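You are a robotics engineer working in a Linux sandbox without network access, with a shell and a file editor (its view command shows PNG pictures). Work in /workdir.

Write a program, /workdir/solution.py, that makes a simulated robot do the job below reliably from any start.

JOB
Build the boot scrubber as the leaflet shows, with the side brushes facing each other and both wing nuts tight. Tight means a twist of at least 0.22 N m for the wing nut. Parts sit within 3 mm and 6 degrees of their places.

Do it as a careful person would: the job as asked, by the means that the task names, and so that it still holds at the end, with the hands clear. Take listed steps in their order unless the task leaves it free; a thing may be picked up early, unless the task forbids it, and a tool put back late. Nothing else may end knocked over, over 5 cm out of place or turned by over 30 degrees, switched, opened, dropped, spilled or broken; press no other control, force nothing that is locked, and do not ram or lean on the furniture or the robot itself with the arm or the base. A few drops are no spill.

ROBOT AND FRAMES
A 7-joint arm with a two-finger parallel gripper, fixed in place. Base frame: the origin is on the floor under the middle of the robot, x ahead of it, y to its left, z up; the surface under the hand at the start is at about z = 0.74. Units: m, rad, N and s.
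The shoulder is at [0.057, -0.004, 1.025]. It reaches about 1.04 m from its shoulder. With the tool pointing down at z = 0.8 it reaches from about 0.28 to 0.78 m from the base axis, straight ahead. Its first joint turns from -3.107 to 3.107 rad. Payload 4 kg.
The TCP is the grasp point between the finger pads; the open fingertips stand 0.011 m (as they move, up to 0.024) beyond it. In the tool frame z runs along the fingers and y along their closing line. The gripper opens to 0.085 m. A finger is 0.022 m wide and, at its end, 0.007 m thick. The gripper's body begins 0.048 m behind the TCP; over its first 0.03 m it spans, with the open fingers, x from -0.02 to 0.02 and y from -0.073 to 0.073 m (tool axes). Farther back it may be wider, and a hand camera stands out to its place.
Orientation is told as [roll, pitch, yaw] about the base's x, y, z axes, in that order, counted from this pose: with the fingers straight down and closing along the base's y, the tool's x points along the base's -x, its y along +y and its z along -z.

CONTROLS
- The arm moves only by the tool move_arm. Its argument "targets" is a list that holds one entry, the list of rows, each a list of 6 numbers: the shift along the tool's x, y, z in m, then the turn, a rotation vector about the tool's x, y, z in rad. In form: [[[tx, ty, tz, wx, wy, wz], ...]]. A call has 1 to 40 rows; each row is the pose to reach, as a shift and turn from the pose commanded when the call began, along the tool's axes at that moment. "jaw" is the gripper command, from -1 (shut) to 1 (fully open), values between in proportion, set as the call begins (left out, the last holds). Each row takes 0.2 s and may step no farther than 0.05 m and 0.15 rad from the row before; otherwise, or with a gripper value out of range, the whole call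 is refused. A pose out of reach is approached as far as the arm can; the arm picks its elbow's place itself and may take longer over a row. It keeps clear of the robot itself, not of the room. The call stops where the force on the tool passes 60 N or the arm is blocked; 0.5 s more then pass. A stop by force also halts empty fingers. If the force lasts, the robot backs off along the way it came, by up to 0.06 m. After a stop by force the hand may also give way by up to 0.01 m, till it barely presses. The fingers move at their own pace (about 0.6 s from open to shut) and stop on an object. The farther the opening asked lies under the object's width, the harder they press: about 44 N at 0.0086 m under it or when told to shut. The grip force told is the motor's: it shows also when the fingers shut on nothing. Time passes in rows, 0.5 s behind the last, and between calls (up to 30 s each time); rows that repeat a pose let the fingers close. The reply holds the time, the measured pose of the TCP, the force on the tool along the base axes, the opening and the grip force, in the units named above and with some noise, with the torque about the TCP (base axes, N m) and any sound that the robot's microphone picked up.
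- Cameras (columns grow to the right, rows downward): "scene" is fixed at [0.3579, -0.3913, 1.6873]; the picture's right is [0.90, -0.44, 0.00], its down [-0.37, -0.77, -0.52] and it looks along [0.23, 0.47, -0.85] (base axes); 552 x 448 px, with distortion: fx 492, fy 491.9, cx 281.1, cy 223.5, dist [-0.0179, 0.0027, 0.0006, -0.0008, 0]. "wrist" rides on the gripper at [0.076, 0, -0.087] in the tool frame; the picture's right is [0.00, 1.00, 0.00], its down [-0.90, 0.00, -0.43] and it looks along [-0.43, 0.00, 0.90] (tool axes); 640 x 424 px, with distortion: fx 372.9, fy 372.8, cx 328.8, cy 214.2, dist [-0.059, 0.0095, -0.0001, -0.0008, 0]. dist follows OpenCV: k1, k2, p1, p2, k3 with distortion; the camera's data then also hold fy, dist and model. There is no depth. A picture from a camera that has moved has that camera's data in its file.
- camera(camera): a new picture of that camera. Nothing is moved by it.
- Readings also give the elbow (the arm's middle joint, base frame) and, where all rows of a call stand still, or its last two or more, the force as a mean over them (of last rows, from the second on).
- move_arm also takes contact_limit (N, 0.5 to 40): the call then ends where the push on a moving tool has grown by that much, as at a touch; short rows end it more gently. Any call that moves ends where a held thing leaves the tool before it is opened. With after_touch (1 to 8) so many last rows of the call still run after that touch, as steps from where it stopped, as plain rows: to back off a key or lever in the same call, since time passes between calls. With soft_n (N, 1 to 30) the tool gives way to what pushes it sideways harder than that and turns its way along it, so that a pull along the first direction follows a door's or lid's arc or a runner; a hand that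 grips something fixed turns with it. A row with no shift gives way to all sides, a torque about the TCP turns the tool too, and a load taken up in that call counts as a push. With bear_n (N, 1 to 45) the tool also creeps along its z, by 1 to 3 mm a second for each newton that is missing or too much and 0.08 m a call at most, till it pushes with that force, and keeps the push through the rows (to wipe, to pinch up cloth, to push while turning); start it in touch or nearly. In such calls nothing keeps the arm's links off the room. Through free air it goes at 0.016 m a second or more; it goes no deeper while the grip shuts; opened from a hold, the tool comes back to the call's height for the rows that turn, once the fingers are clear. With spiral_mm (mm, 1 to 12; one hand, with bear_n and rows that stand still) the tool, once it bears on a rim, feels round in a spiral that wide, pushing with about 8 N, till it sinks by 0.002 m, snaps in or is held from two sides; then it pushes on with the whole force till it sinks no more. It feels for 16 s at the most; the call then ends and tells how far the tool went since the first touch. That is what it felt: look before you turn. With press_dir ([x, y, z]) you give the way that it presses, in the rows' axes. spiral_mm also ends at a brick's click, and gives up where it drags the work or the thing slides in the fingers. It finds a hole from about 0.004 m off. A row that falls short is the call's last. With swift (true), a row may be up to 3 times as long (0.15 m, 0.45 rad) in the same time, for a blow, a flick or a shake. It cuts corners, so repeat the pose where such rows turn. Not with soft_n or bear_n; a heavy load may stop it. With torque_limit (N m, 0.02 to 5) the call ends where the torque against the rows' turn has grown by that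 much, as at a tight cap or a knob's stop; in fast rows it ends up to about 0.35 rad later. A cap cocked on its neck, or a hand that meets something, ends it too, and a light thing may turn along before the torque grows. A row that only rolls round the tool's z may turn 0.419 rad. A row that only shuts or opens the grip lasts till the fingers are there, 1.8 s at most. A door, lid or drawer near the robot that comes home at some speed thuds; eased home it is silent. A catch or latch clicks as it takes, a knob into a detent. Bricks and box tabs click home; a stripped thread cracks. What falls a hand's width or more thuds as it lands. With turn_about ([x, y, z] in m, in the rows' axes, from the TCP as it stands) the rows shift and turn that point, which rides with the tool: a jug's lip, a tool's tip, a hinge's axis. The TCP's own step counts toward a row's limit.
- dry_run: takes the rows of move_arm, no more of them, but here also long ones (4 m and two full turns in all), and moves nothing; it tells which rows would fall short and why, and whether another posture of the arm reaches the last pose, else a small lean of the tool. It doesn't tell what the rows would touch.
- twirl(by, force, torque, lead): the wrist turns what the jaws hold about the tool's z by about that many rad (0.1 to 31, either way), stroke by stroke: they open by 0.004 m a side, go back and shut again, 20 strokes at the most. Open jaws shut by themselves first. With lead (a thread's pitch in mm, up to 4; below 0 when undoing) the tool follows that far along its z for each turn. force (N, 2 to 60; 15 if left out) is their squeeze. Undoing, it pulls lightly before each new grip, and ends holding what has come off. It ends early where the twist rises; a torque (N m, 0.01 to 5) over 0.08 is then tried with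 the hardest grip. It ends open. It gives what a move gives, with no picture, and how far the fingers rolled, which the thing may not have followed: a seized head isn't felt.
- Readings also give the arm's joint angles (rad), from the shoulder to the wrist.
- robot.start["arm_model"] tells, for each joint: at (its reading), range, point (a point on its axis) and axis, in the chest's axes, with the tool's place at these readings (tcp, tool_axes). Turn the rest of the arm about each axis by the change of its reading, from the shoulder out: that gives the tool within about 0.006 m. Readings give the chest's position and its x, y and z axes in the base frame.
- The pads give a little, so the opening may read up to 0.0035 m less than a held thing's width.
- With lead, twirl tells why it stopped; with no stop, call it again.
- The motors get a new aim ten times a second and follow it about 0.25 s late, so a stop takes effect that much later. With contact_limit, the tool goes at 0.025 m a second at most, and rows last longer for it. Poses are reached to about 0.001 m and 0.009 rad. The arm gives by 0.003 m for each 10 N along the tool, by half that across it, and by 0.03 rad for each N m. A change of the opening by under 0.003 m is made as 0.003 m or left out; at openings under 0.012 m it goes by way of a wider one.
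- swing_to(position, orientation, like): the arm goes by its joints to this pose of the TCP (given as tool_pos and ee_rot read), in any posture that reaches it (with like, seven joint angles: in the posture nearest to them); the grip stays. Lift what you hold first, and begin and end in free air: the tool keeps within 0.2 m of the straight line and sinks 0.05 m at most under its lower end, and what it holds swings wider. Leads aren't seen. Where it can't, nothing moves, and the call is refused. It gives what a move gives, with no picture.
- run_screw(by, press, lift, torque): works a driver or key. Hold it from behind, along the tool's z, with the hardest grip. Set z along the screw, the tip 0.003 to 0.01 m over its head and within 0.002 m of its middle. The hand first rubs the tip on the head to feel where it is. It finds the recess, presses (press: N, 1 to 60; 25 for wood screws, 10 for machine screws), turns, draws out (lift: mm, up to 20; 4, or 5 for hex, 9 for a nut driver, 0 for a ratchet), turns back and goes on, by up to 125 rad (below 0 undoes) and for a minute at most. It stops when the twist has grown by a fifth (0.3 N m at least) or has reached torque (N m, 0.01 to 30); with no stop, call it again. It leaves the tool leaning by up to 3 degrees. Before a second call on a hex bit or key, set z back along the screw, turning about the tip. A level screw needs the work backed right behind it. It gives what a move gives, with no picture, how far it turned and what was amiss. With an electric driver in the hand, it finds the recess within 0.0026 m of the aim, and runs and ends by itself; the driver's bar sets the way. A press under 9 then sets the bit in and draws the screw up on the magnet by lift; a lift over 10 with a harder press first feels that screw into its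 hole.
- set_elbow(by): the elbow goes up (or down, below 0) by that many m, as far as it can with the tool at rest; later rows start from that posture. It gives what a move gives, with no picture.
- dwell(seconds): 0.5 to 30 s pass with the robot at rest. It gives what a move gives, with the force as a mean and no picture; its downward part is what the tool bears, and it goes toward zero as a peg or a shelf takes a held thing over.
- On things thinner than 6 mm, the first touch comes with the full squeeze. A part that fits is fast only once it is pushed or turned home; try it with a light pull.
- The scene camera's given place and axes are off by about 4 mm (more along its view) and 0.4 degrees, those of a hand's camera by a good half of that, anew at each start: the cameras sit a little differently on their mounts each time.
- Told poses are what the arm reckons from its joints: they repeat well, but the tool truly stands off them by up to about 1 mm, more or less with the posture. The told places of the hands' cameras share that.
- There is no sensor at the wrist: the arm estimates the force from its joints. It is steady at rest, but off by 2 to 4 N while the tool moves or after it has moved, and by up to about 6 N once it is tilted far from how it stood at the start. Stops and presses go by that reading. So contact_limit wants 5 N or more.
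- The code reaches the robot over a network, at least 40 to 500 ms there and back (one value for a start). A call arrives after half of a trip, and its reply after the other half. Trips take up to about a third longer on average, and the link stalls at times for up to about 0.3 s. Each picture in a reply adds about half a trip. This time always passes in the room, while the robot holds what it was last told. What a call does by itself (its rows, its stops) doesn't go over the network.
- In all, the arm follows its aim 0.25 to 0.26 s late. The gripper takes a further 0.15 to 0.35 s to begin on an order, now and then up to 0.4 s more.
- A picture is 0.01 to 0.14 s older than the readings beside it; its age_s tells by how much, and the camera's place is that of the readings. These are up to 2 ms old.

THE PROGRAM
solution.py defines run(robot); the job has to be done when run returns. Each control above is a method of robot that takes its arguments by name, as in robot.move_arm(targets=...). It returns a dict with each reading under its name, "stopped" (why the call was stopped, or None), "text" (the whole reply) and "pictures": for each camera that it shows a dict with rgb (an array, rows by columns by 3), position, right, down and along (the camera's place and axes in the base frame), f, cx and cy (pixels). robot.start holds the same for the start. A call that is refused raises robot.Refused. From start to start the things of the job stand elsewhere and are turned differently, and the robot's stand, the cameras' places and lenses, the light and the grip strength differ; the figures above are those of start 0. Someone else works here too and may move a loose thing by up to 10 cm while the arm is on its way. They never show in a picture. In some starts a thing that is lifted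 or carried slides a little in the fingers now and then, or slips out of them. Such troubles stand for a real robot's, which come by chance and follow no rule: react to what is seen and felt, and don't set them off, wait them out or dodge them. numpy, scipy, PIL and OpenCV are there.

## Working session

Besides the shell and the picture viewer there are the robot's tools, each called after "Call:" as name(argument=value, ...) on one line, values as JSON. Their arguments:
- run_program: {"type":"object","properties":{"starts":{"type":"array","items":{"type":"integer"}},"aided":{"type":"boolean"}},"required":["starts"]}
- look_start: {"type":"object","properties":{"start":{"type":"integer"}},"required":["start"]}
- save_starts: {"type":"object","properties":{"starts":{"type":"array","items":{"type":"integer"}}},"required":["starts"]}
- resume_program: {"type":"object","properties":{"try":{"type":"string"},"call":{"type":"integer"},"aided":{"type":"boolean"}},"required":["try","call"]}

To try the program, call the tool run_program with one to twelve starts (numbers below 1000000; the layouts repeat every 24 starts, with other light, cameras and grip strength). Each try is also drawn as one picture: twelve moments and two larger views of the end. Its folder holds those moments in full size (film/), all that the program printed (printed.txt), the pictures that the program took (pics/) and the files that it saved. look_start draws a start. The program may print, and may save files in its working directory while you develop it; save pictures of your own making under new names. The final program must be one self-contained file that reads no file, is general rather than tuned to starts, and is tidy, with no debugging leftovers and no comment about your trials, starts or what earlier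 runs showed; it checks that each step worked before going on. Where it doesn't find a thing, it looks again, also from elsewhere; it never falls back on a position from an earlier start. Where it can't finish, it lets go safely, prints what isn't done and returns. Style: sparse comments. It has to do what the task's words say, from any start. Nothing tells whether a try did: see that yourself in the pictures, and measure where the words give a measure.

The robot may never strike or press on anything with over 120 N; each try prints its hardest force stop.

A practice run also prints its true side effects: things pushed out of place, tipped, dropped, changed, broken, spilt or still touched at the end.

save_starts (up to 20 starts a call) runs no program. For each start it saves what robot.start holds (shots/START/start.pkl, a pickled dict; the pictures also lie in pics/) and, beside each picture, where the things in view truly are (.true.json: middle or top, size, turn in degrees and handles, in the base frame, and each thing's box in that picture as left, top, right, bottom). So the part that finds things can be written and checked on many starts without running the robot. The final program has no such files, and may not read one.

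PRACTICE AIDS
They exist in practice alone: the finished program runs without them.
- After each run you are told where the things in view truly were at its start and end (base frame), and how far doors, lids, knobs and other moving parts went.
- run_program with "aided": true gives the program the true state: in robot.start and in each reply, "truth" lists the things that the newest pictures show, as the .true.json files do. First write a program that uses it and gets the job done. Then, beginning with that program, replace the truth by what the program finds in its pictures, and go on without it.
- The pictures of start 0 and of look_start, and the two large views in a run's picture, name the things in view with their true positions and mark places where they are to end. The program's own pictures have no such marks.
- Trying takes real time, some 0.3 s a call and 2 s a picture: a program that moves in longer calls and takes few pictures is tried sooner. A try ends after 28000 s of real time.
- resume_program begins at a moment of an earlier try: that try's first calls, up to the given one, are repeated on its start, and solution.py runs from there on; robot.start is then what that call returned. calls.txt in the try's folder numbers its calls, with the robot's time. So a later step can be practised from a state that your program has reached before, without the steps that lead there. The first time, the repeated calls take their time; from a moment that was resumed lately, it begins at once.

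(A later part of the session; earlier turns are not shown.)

```bash
cd /workdir; ls; ls dev; cat dev/mk.sh; ls runs | tail -15
```

```text
dev
pics
runs
shots
solution.py
start0
v
a_geom.py
b_see.py
c_arm.py
clean.py
colors.py
d_bench.py
drop_exp.py
e_plan.py
ed.py
f_job.py
fit0.py
lg.sh
lib0.py
lint.py
meas.py
meas2.py
mk.sh
mont.py
nutlog.py
old
reach.py
sheet.py
shots.py
t10.py
t11.py
t12.py
t13.py
t14.py
t15.py
t16.py
t17.py
t18.py
t19.py
t2.py
t20.py
t21.py
t22.py
t23.py
t24.py
t25.py
t26.py
t27.py
t28.py
t3.py
t4.py
t5.py
t6.py
t7.py
t8.py
t9.py
tsee.py
tv.py
x.npy
z_awk.py
z_debug.py
z_log.py
z_nut.py
z_stress.py
#!/bin/bash
cd /workdir/dev
cat a_geom.py b_see.py c_arm.py d_bench.py e_plan.py f_job.py > clean.py
if [ "$1" = final ]; then grep -v 'DEBUG.append' clean.py > ../solution.py
elif [ "$1" = stress ]; then (cat clean.py z_debug.py; echo "SEED = ${2:-0}"; cat z_stress.py) > ../solution.py
elif [ "$1" = awk ]; then (cat clean.py z_debug.py; echo "SEED = ${2:-0}; CHANCE = ${3:-dict(so=.25, ri=.7, si=.25, wi=.7)}"; cat z_awk.py) > ../solution.py
else cat clean.py z_debug.py > ../solution.py; fi
python3 -c "
import ast;ast.parse(open('../solution.py').read())"
023_start5
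023_start6
023_start8
024_start48
024_start49
024_start50
024_start51
024_start52
024_start53
024_start54
024_start55
024_start56
024_start57
024_start58
024_start65
```

```bash
cd /workdir; cat dev/lg.sh; sed -n 1,400p dev/e_plan.py
```

```text
#!/bin/bash
# short digest of a run's log
grep -E "${2:-SETB|EXAM|DROP|REGR|DRAWN|ADOPT|LOCATE|CLEAR|PLAN (spot|none)|False|END|Error|File}" /workdir/runs/$1/log.txt | python3 -c "
import sys,re
last=None
for l in sys.stdin:
    l=l.strip(); l=re.sub(r' (tyaw \S+|ttilt(?= ))','',l); l=re.sub(r'(\d)\.\d(?=[,\]])',r'\1',l) if 0 else l
    l=l.replace('riser sleeve','sleeve').replace(' brush','').replace('wing nut','nut').replace(', ',',')
    k=l.split(' ',1)[1][:24]
    if k!=last or 'PLAN' not in l: print(l[:${3:-200}])
    last=k"
# ---------------------------------------------------------------- planning

STANDOFF = 0.11
STUD_REACH = 0.685
MOST_LEAN = 1.22
TILTS = (0, 0.25, -0.25, 0.5, -0.45, 0.7, 0.85, 1.0)
SKEWS = (0, 0.2, -0.2, 0.35, -0.35, 0.5, -0.5, 0.62, -0.62)
OFF_ITS_WINGS = 1.15  # a nut that is upside down falls on its side from as far as this
SLACK = 0.014
GAPS = ((0.026, 0.005), (0.018, 0.003), (0.011, 0.002), (0.007, 0.0012))  # spare opening, and the clearance it needs
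SKEWED_GAPS = ((OPEN, 0.002), (0.04, 0.003), (0.026, 0.003))

# tips: height of the fingertips over the part's underside while it is fitted; release: opening to let go of it;
# hover: height over the table at which it is lined up; end, home: how near to its seat it is taken, and has to get;
# tipping: from how steep a slant it falls into place by itself.
Hold = namedtuple("Hold", "tips release hover end home tipping")
HOLDS = {SOLE: Hold(0.009, 0.052, CARRY_HEIGHT, -0.002, 0.003, 0.62),
         SLEEVE: Hold(0.025, 0.036, STUD_TOP + 0.02, 0.008, 0.012, 0.2),
         SIDE: Hold(0.020, 0.070, STUD_TOP + 0.02, -0.002, 0.003, 0.4),
         NUT: Hold(0.003, 0.056, STUD_TOP + 0.02, 0.003, 0.0105, 0.45)}

# Each seat has a twin, half a turn round the base.
SEATS = {SOLE: frame((0, POCKET_Y, PLATE_TOP)), SLEEVE: frame((STUD_X, 0, PLATE_TOP)),
         SIDE: frame((STUD_X, 0, 0.052), (0, 0, -PI / 2)), NUT: frame((STUD_X, 0, 0.097))}

# The tool pose and the opening to grasp a thing, its pose in the tool frame and its width there.
# It goes to a seat on the base, or else the tool takes it to a spot on the table. With no width, it is dragged there.
Plan = namedtuple("Plan", "thing tool opening held width seat spot")


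def grasp(footing, width, tips, tilt=0.0):
    """Tool pose that closes along the footing's y, with the fingertips this high over it."""
    shift = 0.011 * np.sin(tilt)
    return backed(footing @ frame((shift, 0, tips + abs(shift)), (0, -tilt, 0)) @ DOWN, finger_reach(width))


def headings_round(thing, count):
    return heading(thing.middle - SHOULDER) + np.arange(count) * PI / 8


def wing_pinches(nut):
    """A nut on its side rests on one wing, so only fingertips that graze the ground catch both."""
    x, y, _ = placed(nut.pose, [0, 0, 0.015])
    ground = placed(nut.pose, NUT.corners)[:, 2].min()
    for turn in (PI / 2, -PI / 2) if abs(nut.pose[2, 0]) < 0.5 else ():
        place = x, y, TABLE_Z if ground < TABLE_Z + 0.004 else ground
        yield 0.5, frame(place, (0, 0, heading(nut.pose[:3, 0]) + turn)), 0.042, 0.0


def pinches(thing):
    """Ways to close on a part however it lies: how awkward each is, its footing, width and fingertip height."""
    model, pose = thing.model, thing.pose
    axes = [axis for axis, size in zip(pose[:3, :3].T, model.size) if size < 0.06]
    if model is SLEEVE:
        axes = [spun(angle)[:3, 1] for angle in headings_round(thing, 8)] if thing.upright else axes[1:]
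    elif model is NUT:
        axes = axes[1:]
        yield from wing_pinches(thing)
    alongs = (0, -0.02, 0.02, -0.04, 0.04) if model.size[0] > 0.1 else (0,)
    for axis, sign, along in product(axes, (1, -1), alongs):
        if abs(axis[2]) > 0.75:
            continue
        level = unit(np.cross(sign * axis, UP))
        footing = frame(placed(pose, model.middle + [along, 0, 0]))
        footing[:3, :3] = np.transpose([level, sign * axis, np.cross(level, sign * axis)])
        points = placed(inv(footing) @ pose, model.cloud)
        xs, ys, zs = points[np.abs(points[:, 0]) < 0.013].T
        for tips in {0.003, 0.0065, 0.010, np.ptp(zs) - 0.013, np.ptp(zs) - 0.03}:
            held, higher = (zs > zs.min() + tips + rise for rise in (0.002, 0.004))
            if 0.003 <= tips < np.ptp(zs) - 0.008 and np.ptp(ys[held]) - np.ptp(ys[higher]) < 0.0012:
                width, middle = np.ptp(ys[held]), (ys[held].max() + ys[held].min()) / 2
                touched = xs[held & (np.abs(ys - middle) > width / 2 - 0.0005)].mean()
                awkward = 8 * abs(along) + 12 * min(tips, 0.03)
                yield awkward, footing @ frame((touched, middle, zs.min())), width, tips


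def grasps(thing):
    """Each pinch at each tilt. A skewed grasp is easier to reach and turns the part as it closes."""
    round_about = thing.model is SLEEVE and thing.upright
    for awkward, footing, width, tips in pinches(thing):
        for tilt in TILTS if tips else (0,):
            skews = SKEWS if tips and not round_about else (0,)
            tools = {skew: grasp(footing @ spun(skew), width, tips, tilt) for skew in skews}
            yield awkward + 0.5 * abs(tilt), tools, width


def body_of(model, pose):
    """The points of a part but for those that it may rest on."""
    points = placed(pose, model.cloud)
    return points[points[:, 2] > points[:, 2].min() + 0.006]


def approachable(tool):
    return reachable(tool) and reachable(within_reach(backed(tool, STANDOFF)))


def goals_for(thing):
    """The rests that would leave a part more nearly upright, the best first, and then the one that it has."""
    def uprightness(up):
        return abs(up[2]) if thing.model in REVERSIBLE else up[2]

    present = max(RESTS, key=lambda up: up @ thing.pose[2, :3])
    better = [up for up in RESTS if uprightness(up) > uprightness(present) and not up[0]]
    return sorted(better, key=uprightness, reverse=True) + [present]


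def landing(model, held, width, up):
    """How awkward it is to let go of a held part so that `up` ends on top, and the lowest tool pose to do it in.

    Where the hand would meet the table, the part is left on an edge, from which it tips the rest of the way.
    """
    turn = between(held[:3, :3] @ up, -UP)
    tipping = OFF_ITS_WINGS if model is NUT and up[1] else HOLDS[model].tipping
    press = -MM if model is NUT else 0.004
    options = []
    for short in np.linspace(0, min(norm(turn), tipping), 4):
        lean = norm(turn) - short
        tool = model.resting(DOWN @ frame(turn=lean * unit(turn)) @ held) @ inv(held)
        gap = placed(tool, hand_cloud(round(min(width + SLACK, OPEN), 3)))[:, 2].min() - TABLE_Z - 0.003
        if lean < MOST_LEAN and gap > -0.007:
            options.append((0.5 * lean + 1.5 * short + 200 * max(-gap - MM, 0), raised(tool, -min(gap, press))))
    return min(options, key=lambda option: option[0], default=(None, None))


def seated_tool(model, seat, held):
    """The tool pose that sets a held part on a seat (in the base frame), turned as suits the arm."""
    if model is NUT:
        tool = seat @ inv(held)
        return nudged(tool, seat, [0, 0, 0, 0, 0, 1.3 - to_polar(tool)[5]])
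    turn = -heading(inv(held)[:3, 0]) if model is SLEEVE else 0
    tools = [seat @ spun(turn + flip) @ inv(held) for flip in ((0,) if model is SIDE else (PI, 0))]
    if model is SLEEVE and abs(to_polar(tools[0])[5]) < 2.5:
        return tools[0]
    return min(tools, key=lambda tool: abs(to_polar(tool)[5]))


def trail(base, stud, pull):
    """The poses that the base goes through when it is drawn along by a stud."""
    lever = base[:2, 3] - stud
    tail, poses = stud + 1.75 * lever, []
    for share in np.linspace(0, 1, 6):
        head = stud + share * pull
        tail = head + 1.75 * norm(lever) * unit(tail - head)
        turn = heading(tail - head) - heading(lever)
        poses.append(frame((*head, 0), (0, 0, turn)) @ frame((*-stud, 0)) @ base)
    return poses


class Planner:
    def __init__(self, bench):
        self.bench = bench
        self.tried = []  # how parts were held since the last one was fitted; another way is preferred
        self.blocked = []  # tool poses on the way to which the hand has met something

    def opening_for(self, tool, width, thing, things, gaps=GAPS):
        """An opening with which the hand gets to this grasp and closes without touching anything, if any."""
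        others = [other for other in things if other is not thing]
        if any(alike(tool, other, 0.005, 0.1) for other in self.blocked):
            return None
        if self.bench.clearance(placed(tool, hand_cloud(round(width, 3))), others) < 0.002:
            return None
        for spare, margin in gaps:
            opening = round(min(width + spare, OPEN), 3)
            if all(self.bench.clearance(placed(backed(tool, back), hand_cloud(opening)), things) > margin
                   for back in (0, 0.02, 0.045, 0.075, STANDOFF)):
                return opening
        return None

    def effort(self, tool):
        """Prefers a wrist near its middle, and the grasp that the hand is already lined up for."""
        return 0.1 * abs(to_polar(tool)[5]) - 0.3 * alike(self.bench.arm.tool, backed(tool, STANDOFF), 0.02, 0.19)

    def direct(self, thing, seats, things):
        """A straight grasp from which the part goes right onto one of the seats."""
        model, width = thing.model, thing.model.size[1]
        turns = headings_round(thing, 16) - heading(thing.pose[:3, 0]) if model is SLEEVE else (0, PI)
        tools = [grasp(thing.pose @ frame((0, model.middle[1], 0)) @ spun(turn), width, HOLDS[model].tips)
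                 for turn in turns if thing.upright]
        for tool in sorted(filter(reachable, tools), key=self.effort):
            held = inv(tool) @ thing.pose
            goals = [(seated_tool(model, self.bench.base @ seat, held), seat) for seat in seats]
            goals = [(abs(to_polar(goal)[5]) + 8 * apart(tool, goal)[0], seat)
                     for goal, seat in goals if reachable(goal)]
            opening = goals and self.opening_for(tool, width, thing, things)
            if opening:
                return Plan(thing, tool, opening, held, width, min(goals, key=lambda goal: goal[0])[1], None)
        return None

    def fetch(self, thing, seats=(), reserved=()):
        """Any grasp, however slanted, that brings the part to a free spot, as nearly upright as can be."""
        model, things = thing.model, self.bench.things
        others = [other for other in things if other is not thing]
        room = self.bench.room_beside(others + list(reserved))
        for up in goals_for(thing):
            options = []
            for awkward, tools, width in grasps(thing):
                held = inv(tools[0]) @ thing.pose
                bother, release = landing(model, held, width, up)
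                awkward += 0.4 * sum(alike(held, earlier, 0.003, 0.15) for earlier in self.tried)
                options += [(awkward + bother + 3 * abs(skew) + self.effort(tool), tool, held, width, skew, release)
                            for skew, tool in tools.items() if release is not None and approachable(tool)]
            for _, tool, held, width, skew, release in sorted(options, key=lambda option: option[0])[:400]:
                if skew and self.bench.clearance(body_of(model, tool @ held), others) < 0.002:
                    continue
                opening = self.opening_for(tool, width, thing, things, SKEWED_GAPS if skew else GAPS)
                spot = self.free_spot(Thing(model, held), width, release, thing, room, seats) if opening else None
                if spot is not None:
                    return Plan(thing, tool, opening, held, width, None, spot)
        return None

    def free_spot(self, held, width, release, origin, room, seats=()):
        """The tool pose for letting go, moved to a place where the part is clear of everything and easy to take."""
        model, others = held.model, [thing for thing in self.bench.things if thing is not origin]
        hand = hand_cloud(round(min(width + SLACK, OPEN), 3))

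        def strain(yaw):
            sideways, inward, roll = to_polar(frame((1, 0, 0)) @ spun(yaw) @ release)[3:]
            return 0.3 * abs(roll) + 0.3 * abs(sideways) + abs(inward + 0.1)

        places = [from_polar(radius, bearing, 0) @ DOWN
                  for radius, bearing in product((0.60, 0.54, 0.48, 0.42, 0.36), np.arange(-0.7, 1.2, 0.09))]
        places.sort(key=lambda place: norm(place[:2, 3] - origin.middle[:2]) + 1.5 * abs(radius_of(place) - 0.55))
        rooms = (0.05, 0.025) if (release @ held.pose)[2, 2] > 0.8 else (0.075, 0.05, 0.025)
        for least, place, yaw in product(rooms, places, sorted(np.arange(12) * PI / 6, key=strain)):
            tool = place @ spun(yaw) @ release
            if room[cells_of(placed(tool @ held.pose, model.cloud))].min() < least:
                continue
            ends = (tool, backed(tool, 0.06))
            if not all(reachable(end) and self.bench.clearance(placed(end, hand), others) > 0.005 for end in ends):
                continue
            left = Thing(model, tidied(model, model.resting(tool @ held.pose, *place[:2, 3])))
            if not (seats and left.upright) or self.direct(left, seats, others + [left]):
                return tool
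        return None

    def drag(self, thing):
        """For a part that cannot be pinched: shut fingertips press on its top and draw it to where it can be."""
        bench, model = self.bench, thing.model
        others = [other for other in bench.things if other is not thing]
        body = body_of(model, thing.pose)
        top = body[norm(body[:, :2] - thing.middle[:2], axis=1) < model.size[1] / 2 + 0.012, 2].max()
        least = min(bench.clearance(body, others), 0.004) - 0.002
        shifts = []
        for angle in heading(bench.base[:3, 0]) + np.arange(16) * PI / 8:
            for length in np.arange(1, 22) * 0.01:
                shift = length * spun(angle)[:3, 0]
                gap = bench.clearance(body + shift, others)
                if gap < least:
                    break
                if length > 0.015:
                    shifts.append((0.2 * abs(length - 0.05) - gap, shift))
        touches = [grasp(frame((*thing.middle[:2], top), (0, 0, angle)) @ frame((*aside, 0)), 0, 0, tilt)
                   for aside in ((0, 0), (0.007, 0), (-0.007, 0), (0, 0.006), (0, -0.006))
                   for tilt in TILTS[:6] for angle in headings_round(thing, 16)]

        def clear(tools):
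            return all(bench.clearance(placed(tool, hand_cloud(0)), others) > 0.0015 for tool in tools)

        touches = [tool for tool in touches
                   if approachable(tool) and clear(backed(tool, back) for back in (-0.002, 0.03, 0.07))]
        for _, shift in sorted(shifts, key=lambda shift: shift[0]) if touches else ():
            moved = Thing(model, frame(shift) @ thing.pose)
            if any(approachable(tools[0]) and self.opening_for(tools[0], width, moved, others + [moved])
                   for _, tools, width in grasps(moved)):
                for tool in touches:
                    way = [frame(share * shift) @ tool for share in np.linspace(0.125, 1, 8)]
                    if reachable(way[-1]) and clear(way):
                        return Plan(thing, tool, 0.0, inv(tool) @ thing.pose, 0.0, None, way[-1])
        return None

    def put_away(self, held, width):
        """A spot for whatever is in the hand."""
        thing = Thing(held.model, self.bench.arm.tool @ held.pose)
        release = landing(held.model, held.pose, width, goals_for(thing)[-1])[1]
        room = self.bench.room_beside(self.bench.things)
        return None if release is None else self.free_spot(held, width, release, thing, room)

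    def clear_away(self, things, gap):
        """A plan that moves a loose part which lies within this gap of the things."""
        near = distances_within(relief_of(things) == 0)
        plans = (self.fetch(thing, reserved=things) for thing in self.bench.loose
                 if thing not in things and near[cells_of(placed(thing.pose, thing.model.cloud))].min() < gap)
        return next(filter(None, plans), None)

    def next_move(self, model, seats):
        """A part that has fallen onto the base comes first, and one that is hemmed in is freed."""
        bench = self.bench
        parts = sorted((thing for thing in bench.loose if thing.model is model),
                       key=lambda thing: norm(thing.middle - bench.arm.tool[:3, 3]))
        on_base = [thing for thing in parts if relief_of(bench.things[:1])[cells_of(thing.middle)] > 0]
        parts = on_base or parts
        for planning in (lambda thing: self.direct(thing, seats, bench.things), lambda thing: self.fetch(thing, seats),
                         lambda thing: self.clear_away([thing], 0.04), self.drag):
            plan = next(filter(None, map(planning, parts)), None)
            if plan:
                return plan
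        return None
```

```bash
cd /workdir; cat dev/d_bench.py
```

```text
# ---------------------------------------------------------------- what is known of the table

# Camera places over the table: radius and bearing from the shoulder, outward lean.
SURVEY = [(0.46, -0.26, 0.0), (0.70, -0.42, 0.12), (0.70, 0.21, 0.12), (0.70, 0.84, 0.12), (0.46, 0.61, 0.0)]
SECOND_SURVEY = [(0.40, 1.2, 0.0), (0.66, 1.2, 0.2), (0.72, 0.52, 0.3), (0.72, -0.1, 0.3), (0.66, -0.8, 0.2),
                 (0.40, -0.8, 0.0), (0.36, 0.2, 0.0), (0.56, 0.2, 0.0)]
CELL, MAP_CORNER, MAP_SHAPE = 0.005, np.array([-0.2, -0.9]), (320, 400)
ROUND_THE_BASE = [(0.95, -2.1), (1.02, -0.7), (0.93, 0.8), (0.97, 2.2)]  # height and roll
SEATED = np.array([0.002, 0.002, 0.002, 0.02, 0.02, 0.1])
CARRY_HEIGHT = 0.055


def lookout(radius, bearing, lean):
    return from_polar(radius, bearing, 1.22, lean_y=-0.44 - lean) @ frame(-CAMERA)


def cells_of(points):
    cells = np.round((np.asarray(points)[..., :2] - MAP_CORNER) / CELL).astype(np.int32)
    return tuple(np.clip(cells, 0, np.array(MAP_SHAPE) - 1).T)


def relief_of(things):
    """A map of how high these things rise over the table."""
    heights = np.zeros(MAP_SHAPE, np.float32)
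    for solid in sorted((solid for thing in things for solid in thing.solids), key=lambda s: s.corners[:, 2].max()):
        outline = cv2.convexHull(np.column_stack(cells_of(solid.corners)[::-1]).astype(np.int32))
        cv2.fillConvexPoly(heights, outline, float(solid.corners[:, 2].max() - TABLE_Z))
    return heights


def distances_within(mask):
    return distance_transform_edt(mask, CELL)


def misfit(model, seat, pose):
    """A part's shift from a seat and its turn from it, but for turns that make no difference."""
    local = inv(seat) @ pose
    yaw = heading(local[:3, 0])
    return local[:3, 3], np.hypot({SOLE: wrap(2 * yaw) / 2, SIDE: yaw}.get(model, 0), norm(between(local[:3, 2], UP)))


class Bench:
    """The base, the parts fitted to it (in its frame), the loose parts, and what else rises from the table."""

    def __init__(self, arm):
        self.arm = arm
        eye = told_eye(arm.robot.start["pictures"]["wrist"])
        self.tint, self.mount = None, stepped(np.eye(4), offset(arm.tool, eye))
        self.base, self.measured = None, False
        self.fitted, self.loose, self.mirages = [], [], []
        self.bare = np.zeros(MAP_SHAPE, bool)
        self.skyline = np.zeros(MAP_SHAPE)

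    @property
    def assembly(self):
        return BASE.among(self.fitted, np.eye(4))

    @property
    def things(self):
        return [Thing(self.assembly, self.base)] + self.loose

    def count(self, model):
        return sum(thing.model is model for thing in self.loose + self.fitted)

    def look(self):
        picture, held = self.arm.picture(), self.arm.held
        self.tint = table_tint(picture) if self.tint is None else self.tint
        screens = finger_solids(self.arm.width) + (held.solids if held else [])
        view = View(picture, self.arm.tool, screens, self.tint, self.mount)
        if self.measured and view.shows_gone(self.assembly, self.base):
            self.measured = False
            raise Setback("the base is not where it was")
        return view

    def again(self, view, screens=None):
        return View(view.picture, view.tool, screens or view.screens, self.tint, self.mount)

    def look_from(self, tool):
        self.arm.travel(tool, None if self.arm.held else OPEN)
        return self.look()

    def over_base(self, height, roll):
        return from_polar(*to_polar(self.base)[:2], height, roll=roll)

    def facing(self, point, roll):
        """A tool pose from which the camera sees the point from close by, if there is one."""
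        radius, bearing, height = to_polar(frame(point))[:3]
        for lean, distance in product((0, 0.15, 0.3, 0.45, 0.6, 0.8), (0.25, 0.29)):
            tool = from_polar(radius, bearing, height, lean_y=-lean, roll=roll)
            tool = tool @ frame(-placed(self.mount, [0, 0, distance]))
            if reachable(tool) and self.clearance(placed(tool, hand_cloud(OPEN)), self.things) > 0.02:
                return tool
        return None

    def first_survey(self):
        places = SURVEY if self.arm.tool[1, 3] < 0 else SURVEY[::-1]
        views = [self.look_from(lookout(*place)) for place in places]
        self.locate_base(views)
        self.measure_base(calibrate=True)
        for view in views:
            self.note(self.again(view))

    def locate_base(self, views):
        """Finds the base roughly, in these pictures or else in new ones."""
        found = [base for base in (find_base(view, self.assembly) for view in views) if base]
        for place in SECOND_SURVEY + SURVEY:
            if not found:
                found = list(filter(None, [find_base(self.look_from(lookout(*place)), self.assembly)]))
        if not found:
            raise Setback("the base is nowhere to be seen")
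        pose = max(found, key=lambda base: base.merit).pose
        flipped = self.base is not None and pose[:3, 0] @ self.base[:3, 0] < 0
        self.base = pose @ spun(PI * flipped)

    def measure_base(self, calibrate=False):
        """Fits the base to pictures taken all round it. They can also tell how the camera truly sits on the hand."""
        assembly, reaches, self.measured = self.assembly, (12, 8, 5, 3, 2, 2), False
        for _ in range(3):
            places = ROUND_THE_BASE if self.arm.roll < 0 else ROUND_THE_BASE[::-1]
            views, mount = [self.look_from(self.over_base(*place)) for place in places], self.mount
            _, pose = climb(lambda pose: sum(view.match(assembly, pose, view.colours)[0] for view in views),
                            BASE, self.base, (0.016, 0.016, 0, 0, 0, 0.12))
            if calibrate:
                pose, mount = fit_edges(views, BASE, pose, ON_TABLE, reaches=reaches, mount=mount)
                views = [View(view.picture, view.tool, view.screens, self.tint, mount) for view in views]
            pose, share = fit_edges(views, assembly, pose, ON_TABLE, reaches=reaches)
            if share > 0.35 and not any(view.shows_gone(assembly, pose) for view in views):
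                self.base, self.mount, self.measured = pose, mount, True
                return views
            self.locate_base(views)
        raise Setback("the pictures of the base do not agree")

    def shows_seated(self, views, thing):
        """Whether close pictures show a part where it should be on the base. A nut's wings may lag behind."""
        model, seat = thing.model, self.base @ thing.pose
        others = [Thing(BASE.among([other for other in self.fitted if other is not thing], np.eye(4)), self.base)]
        starts = [seat @ spun(lag) for lag in (np.arange(-0.6, 0.7, 0.2) if model is NUT else [0])]
        fits = [fit_edges(views, model.among(others, start), start, SEATED) for start in starts]
        pose, share = max(fits, key=lambda fit: fit[1])
        shift, turn = misfit(model, seat, pose)
        agreement, seen, _ = np.sum([view.match(model, pose, view.unexplained(others)) for view in views], 0)
        DEBUG.append((share, agreement / max(seen, 1), *(shift * 1e3), np.degrees(turn)))
        shows = share > 0.5 if model is NUT else share > 0.3 and agreement > 0.6 * seen
        return shows and norm([*shift[:2], max(shift[2], 0)]) < 0.0028 and turn < 0.1

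    def revise(self, view):
        """Forgets the parts that a picture shows to be gone."""
        colours = view.unexplained(self.things[:1])
        for thing in list(self.loose):
            agreement, seen, whole = view.match(thing.model, thing.pose, colours)
            if seen > 0.5 * whole and agreement < (-0.1 if thing.model is NUT else 0.2) * seen:
                self.loose.remove(thing)

    def note(self, view):
        """Updates the loose parts and the map of bare table from a picture."""
        self.revise(view)
        colours = view.colours.copy()
        for thing in self.things[:1] + [thing for thing in self.loose if thing.examined]:
            colours[grown(view.cover(thing.model.solids, thing.pose), 4)] = HIDDEN
        for thing in self.loose:
            thing.merit *= 0.9
        found = [thing for thing in find_parts(view, colours)
                 if not any(other.model is thing.model and thing.overlaps(other) for other in self.mirages)]
        rivals, self.loose = self.loose + found, []
        for thing in sorted(rivals, key=lambda thing: (not thing.examined, -thing.merit)):
            if not any(thing.overlaps(other) for other in self.loose):
                self.loose.append(thing)
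        self.map_table(view)

    def examine(self, point, expected):
        """Looks at a place from three sides and tells whether the expected part, or any missing one, lies there."""
        tools = [self.facing(point, roll) for roll in np.array([-2, 0, 2]) * (1 if self.arm.roll < 0 else -1)]
        views = [self.look_from(tool) for tool in tools if tool is not None]
        models = [model for model in PARTS if len(views) > 1 and (model is expected or self.count(model) < 2)]
        found = [fit_anyhow(views, model, point, self.things) for model in models]
        found = [thing for thing in found if thing and not any(map(thing.overlaps, self.loose))]
        self.loose += sorted(found, key=lambda thing: thing.merit)[-1:]
        return bool(found)

    def verify(self, thing):
        """Examines a loose part afresh. Where there proves to be none, a single picture is not believed again."""
        self.loose.remove(thing)
        if not self.examine(thing.middle, thing.model):
            self.mirages.append(thing)

    def strays(self, view, model):
        """Places where a picture shows the model's colours and nothing known accounts for them."""
        _, girth, length = view.scale * np.sort(model.size)
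        seeds = np.isin(view.unexplained(self.things), model.stuffs) & (view.top | view.cover(BASE.solids, self.base))
        ground = TABLE_Z + relief_of(self.things[:1])
        for _ in range(4):
            pixel = densest(seeds, 0.4 * girth)
            if pixel is not None:
                seeds &= cv2.circle(np.zeros(view.shape, np.uint8), pixel, int(0.7 * length), 1, -1) == 0
                ray = (view.at_height(pixel, TABLE_Z + height) for height in np.linspace(0.12, 0.02, 11))
                point = next(point for point in ray if point[2] < ground[cells_of(point)] + 0.021)
                if radius_of(frame(point)) < 1.02 and self.skyline[cells_of(point)] < 0.1:
                    yield point

    def search(self, model):
        """Looks round, first where the hand is, until both parts of a kind are accounted for."""
        radius, bearing = to_polar(self.arm.tool)[:2]
        tried = []
        for place in [(np.clip(radius, 0.46, 0.72), bearing, 0.0)] + SURVEY + SECOND_SURVEY:
            view = self.look_from(lookout(*place))
            self.revise(view)
            for point in self.strays(view, model):
                if self.count(model) < 2 and all(norm(point - other) > 0.025 for other in tried):
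                    tried.append(point)
                    self.examine(point, model)
            self.note(view)
            if self.count(model) >= 2:
                return
        raise Setback(f"a {model.name} is nowhere to be seen")

    def map_table(self, view):
        """What has never shown as bare table is taken to rise steeply in front, and almost sheer at its sides."""
        cells = np.insert(np.indices(MAP_SHAPE).reshape(2, -1).T * CELL + MAP_CORNER, 2, TABLE_Z, 1)
        self.bare |= view.sample((view.colours == TABLE) & view.top, view.project(cells), False).reshape(MAP_SHAPE)
        unknown = ~self.bare & (relief_of(self.things) == 0)
        unknown = cv2.morphologyEx(unknown.astype(np.uint8), cv2.MORPH_OPEN, np.ones((9, 9), np.uint8))
        self.bare |= unknown == 0
        self.skyline = np.minimum(distance_transform_edt(unknown, (3 * CELL, 15 * CELL)), 0.3)

    def clearance(self, points, things):
        """The least gap between the points and the table, what rises from it, and these things."""
        gap = (points[:, 2] - TABLE_Z - self.skyline[cells_of(points)]).min() + 0.003
        points = points[points[:, 2] < TABLE_Z + 0.17]
        for thing in things:
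            local = placed(inv(thing.pose), points)
            local = local[np.all(np.abs(local - thing.model.middle) < thing.model.size / 2 + 0.03, axis=1)]
            if len(local):
                gap = min(gap, *(solid.distance(local).min() for solid in thing.model.solids))
        return gap

    def room_beside(self, things):
        """A map of how far it is from each place to one of these things or to the end of the bare table."""
        return distances_within((relief_of(things) == 0) & (self.skyline == 0))

    def carry(self, goal, passing=False):
        """Takes the held part to the goal, well over everything on the way but no higher.

        A goal that is only passed is taken at that height as well.
        """
        held, disc = self.arm.held, cv2.getStructuringElement(cv2.MORPH_ELLIPSE, (11, 11))
        relief = np.maximum(cv2.dilate(relief_of(self.things), disc), self.skyline)
        lowest = TABLE_Z + np.maximum(relief + 0.02, CARRY_HEIGHT)
        load = np.vstack([placed(held.pose, held.model.cloud), hand_cloud(round(self.arm.width, 3))[::3]])

        def floor(tool):
            points = placed(tool, load)
            return min(tool[2, 3] + (lowest[cells_of(points)] - points[:, 2]).max(), TRAVEL_Z + 0.03)

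        self.arm.travel(raised(goal, floor(goal) - goal[2, 3]) if passing else goal, floor=floor)

    def carry_round(self, seat, goal):
        """Takes the held part along the side of the base, not across the work, to the end that the seat is at."""
        x, y, _ = placed(inv(self.base), self.arm.tool[:3, 3])
        end = np.sign(seat[0, 3])
        for along in (-0.16, 0.1):
            if x * end < along - 0.03 and abs(y) < 0.3 + 2 * along:
                corner = frame(placed(self.base, [along * end, np.copysign(0.125, y), 0]) - goal[:3, 3]) @ goal
                self.carry(within_reach(raised(corner, 0.12)), passing=True)
```

```bash
cd /workdir; cat dev/f_job.py
```

```text
# ---------------------------------------------------------------- the job

TIGHT = 0.42  # well over the 0.22 N m asked for, since the arm only estimates the twist
STROKE_END = -1.83


class Job:
    def __init__(self, robot):
        self.arm = Arm(robot)
        self.bench = Bench(self.arm)
        self.planner = Planner(self.bench)

    def open_seats(self, model):
        taken = [thing.pose[:3, 3] for thing in self.bench.fitted if thing.model is model]
        seats = [spun(turn) @ SEATS[model] for turn in (0, PI)]
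        return [seat for seat in seats if all(norm(seat[:3, 3] - place) > 0.03 for place in taken)]

    def build(self):
        bench = self.bench
        bench.first_survey()
        for model in PARTS:
            if bench.count(model) < 2:
                with suppress(Setback):
                    bench.search(model)
        for model in PARTS:
            self.fit_both(model)
        views = bench.measure_base()
        for thing in list(bench.fitted):
            if thing.model is not SLEEVE and not bench.shows_seated(views, thing):
                bench.fitted.remove(thing)
                raise Setback(f"a {thing.model.name} has left its seat")

    def fit_both(self, model):
        setbacks = []
        for _ in range(30):
            try:
                self.step(model)
            except Setback as why:
                setbacks.append(why)
                self.recover()
            if not self.open_seats(model):
                return
            if len(setbacks) == 14:
                raise setbacks[-1]
        raise Setback(f"a {model.name} cannot be set upright")

    def step(self, model):
        bench, planner = self.bench, self.planner
        if not bench.measured:
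            bench.measure_base()
        if bench.count(model) < 2:
            bench.search(model)
        stud = max((bench.base @ seat for seat in self.open_seats(NUT)), key=radius_of)
        if radius_of(stud) > STUD_REACH:
            pull = unit(SHOULDER[:2] - stud[:2, 3]) * (radius_of(stud) - STUD_REACH + 0.012)
            swept = [Thing(BASE, pose) for pose in trail(bench.base, stud[:2, 3], pull)]
            planning = partial(planner.clear_away, swept, 0.015)
            if planning():
                self.move(planning)
            else:
                self.draw_base(stud[:2, 3], pull)
        elif not self.adopt(model):
            planning = partial(planner.next_move, model, self.open_seats(model))
            if not planning():
                for thing in [thing for thing in bench.loose if thing.model is model]:
                    bench.verify(thing)
            self.move(planning)

    def adopt(self, model):
        """Takes a loose part for fitted if it turns out to sit on its seat."""
        bench = self.bench
        for thing, seat in product(bench.loose, self.open_seats(model)):
            shift, turn = misfit(model, bench.base @ seat, thing.pose)
            lift, slant = (HOLDS[NUT].home, 0.15) if model is NUT else (0.002, 0.06)
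            if thing.model is model and norm(shift[:2]) < 0.002 and shift[2] < lift and turn < slant:
                bench.loose.remove(thing)
                if model is NUT:
                    self.screw(seat, thing.pose)
                else:
                    bench.fitted.append(Thing(model, seat))
                return True
        return False

    def move(self, planning):
        plan = self.confirmed(planning)
        self.bench.loose.remove(plan.thing)
        if not plan.width:
            self.drag(plan)
            return
        self.take(plan)
        if plan.seat is not None:
            self.fit(plan.seat)
            return
        left = Thing(plan.thing.model, plan.spot @ plan.held)
        self.set_down(plan.spot)
        if plan.thing.upright:
            self.bench.loose.append(Thing(left.model, left.model.resting(left.pose, *left.middle[:2])))
        else:
            self.bench.examine(left.middle, left.model)

    def confirmed(self, planning):
        """Looks at the part from close by until the plan stands."""
        bench = self.bench
        plan = planning()
        for _ in range(6):
            if plan is None:
                raise Setback("no part can be grasped")
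            thing, count = plan.thing, bench.count(plan.thing.model)
            thing.merit = 0
            bench.note(bench.look_from(backed(plan.tool, STANDOFF)))
            doubtful = thing in bench.loose and not thing.examined
            if doubtful:
                bench.verify(thing)
            if bench.count(thing.model) < min(count, 2):
                raise Setback(f"the {thing.model.name} is no longer where it was")
            before, plan = plan, planning()
            if plan and not doubtful and alike(before.tool, plan.tool, 0.015, 0.25):
                return plan
        raise Setback("the part is never where it was expected")

    def close_on(self, tool, opening, width, give=0.0055):
        """From its standoff, takes the hand to a grasp and shuts it."""
        arm = self.arm
        arm.reach(within_reach(backed(tool, STANDOFF - 0.02)), opening=opening)
        if not arm.line(tool, contact_limit=12):
            self.planner.blocked.append(tool)
            raise Setback("the hand met something on its way in")
        arm.grip(0)
        if not width - give < arm.width < width + 0.0055:
            raise Setback("the fingers did not close on what they should have")

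    def take(self, plan):
        arm = self.arm
        self.planner.tried.append(plan.held)
        self.close_on(plan.tool, plan.opening, plan.width, 0.011 if plan.seat is None else 0.0055)
        along, _, deep = offset(plan.tool, arm.tool)[:3]
        arm.held = Thing(plan.thing.model, frame((-along, 0, -deep)) @ plan.held)

    def drag(self, plan):
        arm, shift = self.arm, plan.spot[:3, 3] - plan.tool[:3, 3]
        arm.reach(within_reach(backed(plan.tool, STANDOFF - 0.04)), opening=0)
        arm.line(backed(plan.tool, -0.006), contact_limit=6)
        self.bench.measured = False
        arm.line(frame(shift) @ arm.aim, bear_n=7, press_dir=(-arm.aim[2, :3]).tolist(), contact_limit=15)
        arm.line(within_reach(backed(arm.aim, 0.07)))
        self.bench.examine(plan.thing.middle + shift, plan.thing.model)

    def let_go(self, opening):
        self.arm.held = None
        self.arm.grip(min(opening, OPEN))

    def set_down(self, spot):
        arm = self.arm
        self.bench.carry(raised(spot, CARRY_HEIGHT))
        arm.line(spot, contact_limit=7)
        self.let_go(arm.width + SLACK)
        arm.reach(backed(arm.aim, 0.06))

    def check_hold(self, view):
        """Finds how the held part sits in the fingers now. A slight slant is more likely noise, and is left out."""
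        held = self.arm.held
        view = self.bench.again(view, finger_solids(self.arm.width))

        def fitted(start, give):
            return fit_edges([view], held.model, start, give, view.tool, (10, 6, 4, 3))

        before = view.tool @ held.pose
        pose, share = fitted(before, IN_HAND)
        for pivot in (0, 0.1):
            _, rough = climb(lambda pose: view.match(held.model, pose, view.colours)[0], held.model, before,
                             (0.004, 0, 0.004, 0, pivot, 0), axes=view.tool[:3, :3])
            slid = fitted(rough, IN_HAND)
            if slid[1] > 1.35 * share:
                pose, share = slid
        if apart(before, pose)[1] < 0.044:
            shift = placed(pose, held.model.middle) - placed(before, held.model.middle)
            pose, share = fitted(frame(shift) @ before, IN_HAND * [1, 1, 1, 1, 0, 1])
        if share < 0.25:
            raise Setback(f"the {held.model.name} has turned in the fingers")
        held.pose = inv(view.tool) @ pose
        DEBUG.append(share)

    def line_up(self, seat):
        """Holds the part over its seat, looks how it sits in the fingers, and returns the tool pose that seats it."""
        arm, bench, held = self.arm, self.bench, self.arm.held
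        seen_for = None
        for _ in range(5):
            goal = seated_tool(held.model, bench.base @ seat, held.pose)
            hand = placed(raised(goal, max(HOLDS[held.model].end, 0)), hand_cloud(round(arm.width, 3)))
            if not reachable(goal) or bench.clearance(hand, bench.things[:1]) < 0:
                raise Setback(f"the {held.model.name} cannot be fitted as it is held")
            if seen_for is not None and alike(seen_for, goal, 0.008, 0.1):
                return goal
            if held.model is not SOLE:
                bench.carry_round(seat, goal)
            bench.carry(raised(goal, HOLDS[held.model].hover - seat[2, 3]))
            self.check_hold(bench.look())
            seen_for = goal
        raise Setback(f"the {held.model.name} cannot be lined up")

    def lower_onto(self, seat):
        """Tells whether the held part went home."""
        arm, hold = self.arm, HOLDS[self.arm.held.model]
        goal = self.line_up(seat)
        clear = raised(goal, (0.02 if arm.held.model is SOLE else STUD_TOP) + 0.008 - seat[2, 3])
        arm.reach(clear)
        for feel in (False, True):
            if feel:
                arm.send(np.zeros((2, 6)), bear_n=8, spiral_mm=3)
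            if arm.aim[2, 3] > goal[2, 3] + hold.end:
                arm.line(raised(arm.aim, goal[2, 3] + hold.end - arm.aim[2, 3]), contact_limit=7)
            if arm.tool[2, 3] - goal[2, 3] < hold.home:
                return True
        arm.rise(clear[2, 3] + 0.005)
        return False

    def fit(self, seat):
        arm, held = self.arm, self.arm.held
        if not any(self.lower_onto(seat) for _ in range(2)):
            self.bench.measured = False
            raise Setback(f"the {held.model.name} does not go onto its seat")
        self.let_go(HOLDS[held.model].release)
        if held.model is NUT:
            self.screw(seat, arm.tool @ held.pose)
        else:
            self.accept(Thing(held.model, seat))

    def accept(self, thing):
        """Draws the hand back and counts the part as fitted if a picture bears that out."""
        bench = self.bench
        self.arm.rise(0.92)
        if not bench.shows_seated([bench.look()], thing) and not bench.shows_seated(bench.measure_base(), thing):
            raise Setback(f"the {thing.model.name} is not seen on its seat")
        bench.fitted.append(thing)
        self.planner = Planner(bench)

    def screw(self, seat, nut):
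        """Runs the nut down by half turns, each with a fresh grip, until it is tight."""
        arm, bench = self.arm, self.bench
        width, place = NUT.size[1], (bench.base @ seat)[:3, 3]

        def on_axis(pose):
            return grasp(frame(place, (0, 0, heading(pose[:3, 0]))), width, 0.004)

        tool = min((on_axis(nut @ spun(turn)) for turn in (0, PI)), key=lambda tool: abs(to_polar(tool)[5] - 0.2))
        if apart(arm.aim, tool)[0] > 0.02:
            arm.travel(raised(tool, 0.04), HOLDS[NUT].release)
        arm.reach(tool)
        for stroke in range(24):
            arm.grip(0)
            if abs(arm.width - width) > 0.006:
                raise Setback("the fingers did not close on the wing nut")
            resists = not arm.spin(arm.roll - STROKE_END, sink=0.0015 * (stroke < 2), torque_limit=0.5)
            twist = self.tighten() if resists else 0
            arm.grip(HOLDS[NUT].release)
            if resists and abs(twist - arm.twist()) > TIGHT:
                self.accept(Thing(NUT, seat @ spun(heading((inv(bench.base @ seat) @ arm.tool)[:3, 0]))))
                bench.measured = False
                return
            if apart(arm.aim, on_axis(arm.aim))[0] > 0.0003:
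                arm.line(on_axis(arm.aim))
            if arm.roll < -0.8:
                arm.spin(-PI)
        raise Setback("the wing nut does not get tight")

    def tighten(self):
        """Turns on in small steps and returns the steady twist reached."""
        for _ in range(8):
            twist = self.arm.twist()
            if abs(twist) > 0.7 or self.arm.roll < 0.15 - ROLL_RANGE:
                return twist
            self.arm.spin(0.1)
        return self.arm.twist()

    def draw_base(self, stud, pull):
        """Draws the base nearer by the tip of a stud that the upright hand would not reach."""
        arm, bench = self.arm, self.bench
        footings = [frame((*stud, TABLE_Z + STUD_TOP - 0.007), (0, 0, heading(-pull))) @ frame(turn=(0, -lean, 0))
                    @ spun(side) for lean in np.arange(0, 0.5, 0.05) for side in (PI / 2, -PI / 2)]
        for tool in (grasp(footing, 0.008, -0.005) for footing in footings):
            if reachable(tool) and bench.clearance(placed(tool, hand_cloud(0.03)), bench.things) > 0.001:
                break
        else:
            raise Setback("the base is out of reach")
        bench.look_from(backed(tool, STANDOFF))
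        bench.measured = False
        self.close_on(tool, 0.03, 0.01)
        arm.line(frame((*pull, 0)) @ arm.aim)
        bench.base = trail(bench.base, stud, pull)[-1]
        arm.grip(0.03)
        arm.rise(0.9)
        for view in bench.measure_base():
            bench.note(view)

    def recover(self):
        """Sets down what is still held and takes the hand clear."""
        arm, bench = self.arm, self.bench
        if norm(arm.tool[:2, 3] - bench.base[:2, 3]) < 0.22:
            bench.measured = False
        spot = self.planner.put_away(arm.held, arm.width) if arm.held else None
        if spot is not None:
            with suppress(Setback):
                self.set_down(spot)
        if arm.held:
            arm.held = None
            arm.line(raised(arm.aim, min(TABLE_Z + 0.03 - arm.aim[2, 3], -MM)), contact_limit=7)
        self.let_go(arm.width + SLACK)
        arm.line(within_reach(backed(arm.aim, 0.04)))
        arm.rise(TRAVEL_Z)


def run(robot):
    job = Job(robot)
    try:
        job.build()
        print("The boot scrubber is built and both wing nuts are tight.")
    except Setback as why:
        missing = ", ".join(model.name for model in PARTS for _ in job.open_seats(model))
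        print(f"Not done, as {why}. Still to be fitted: {missing}.")
    with suppress(Setback):
        job.arm.rise(1.05)
```

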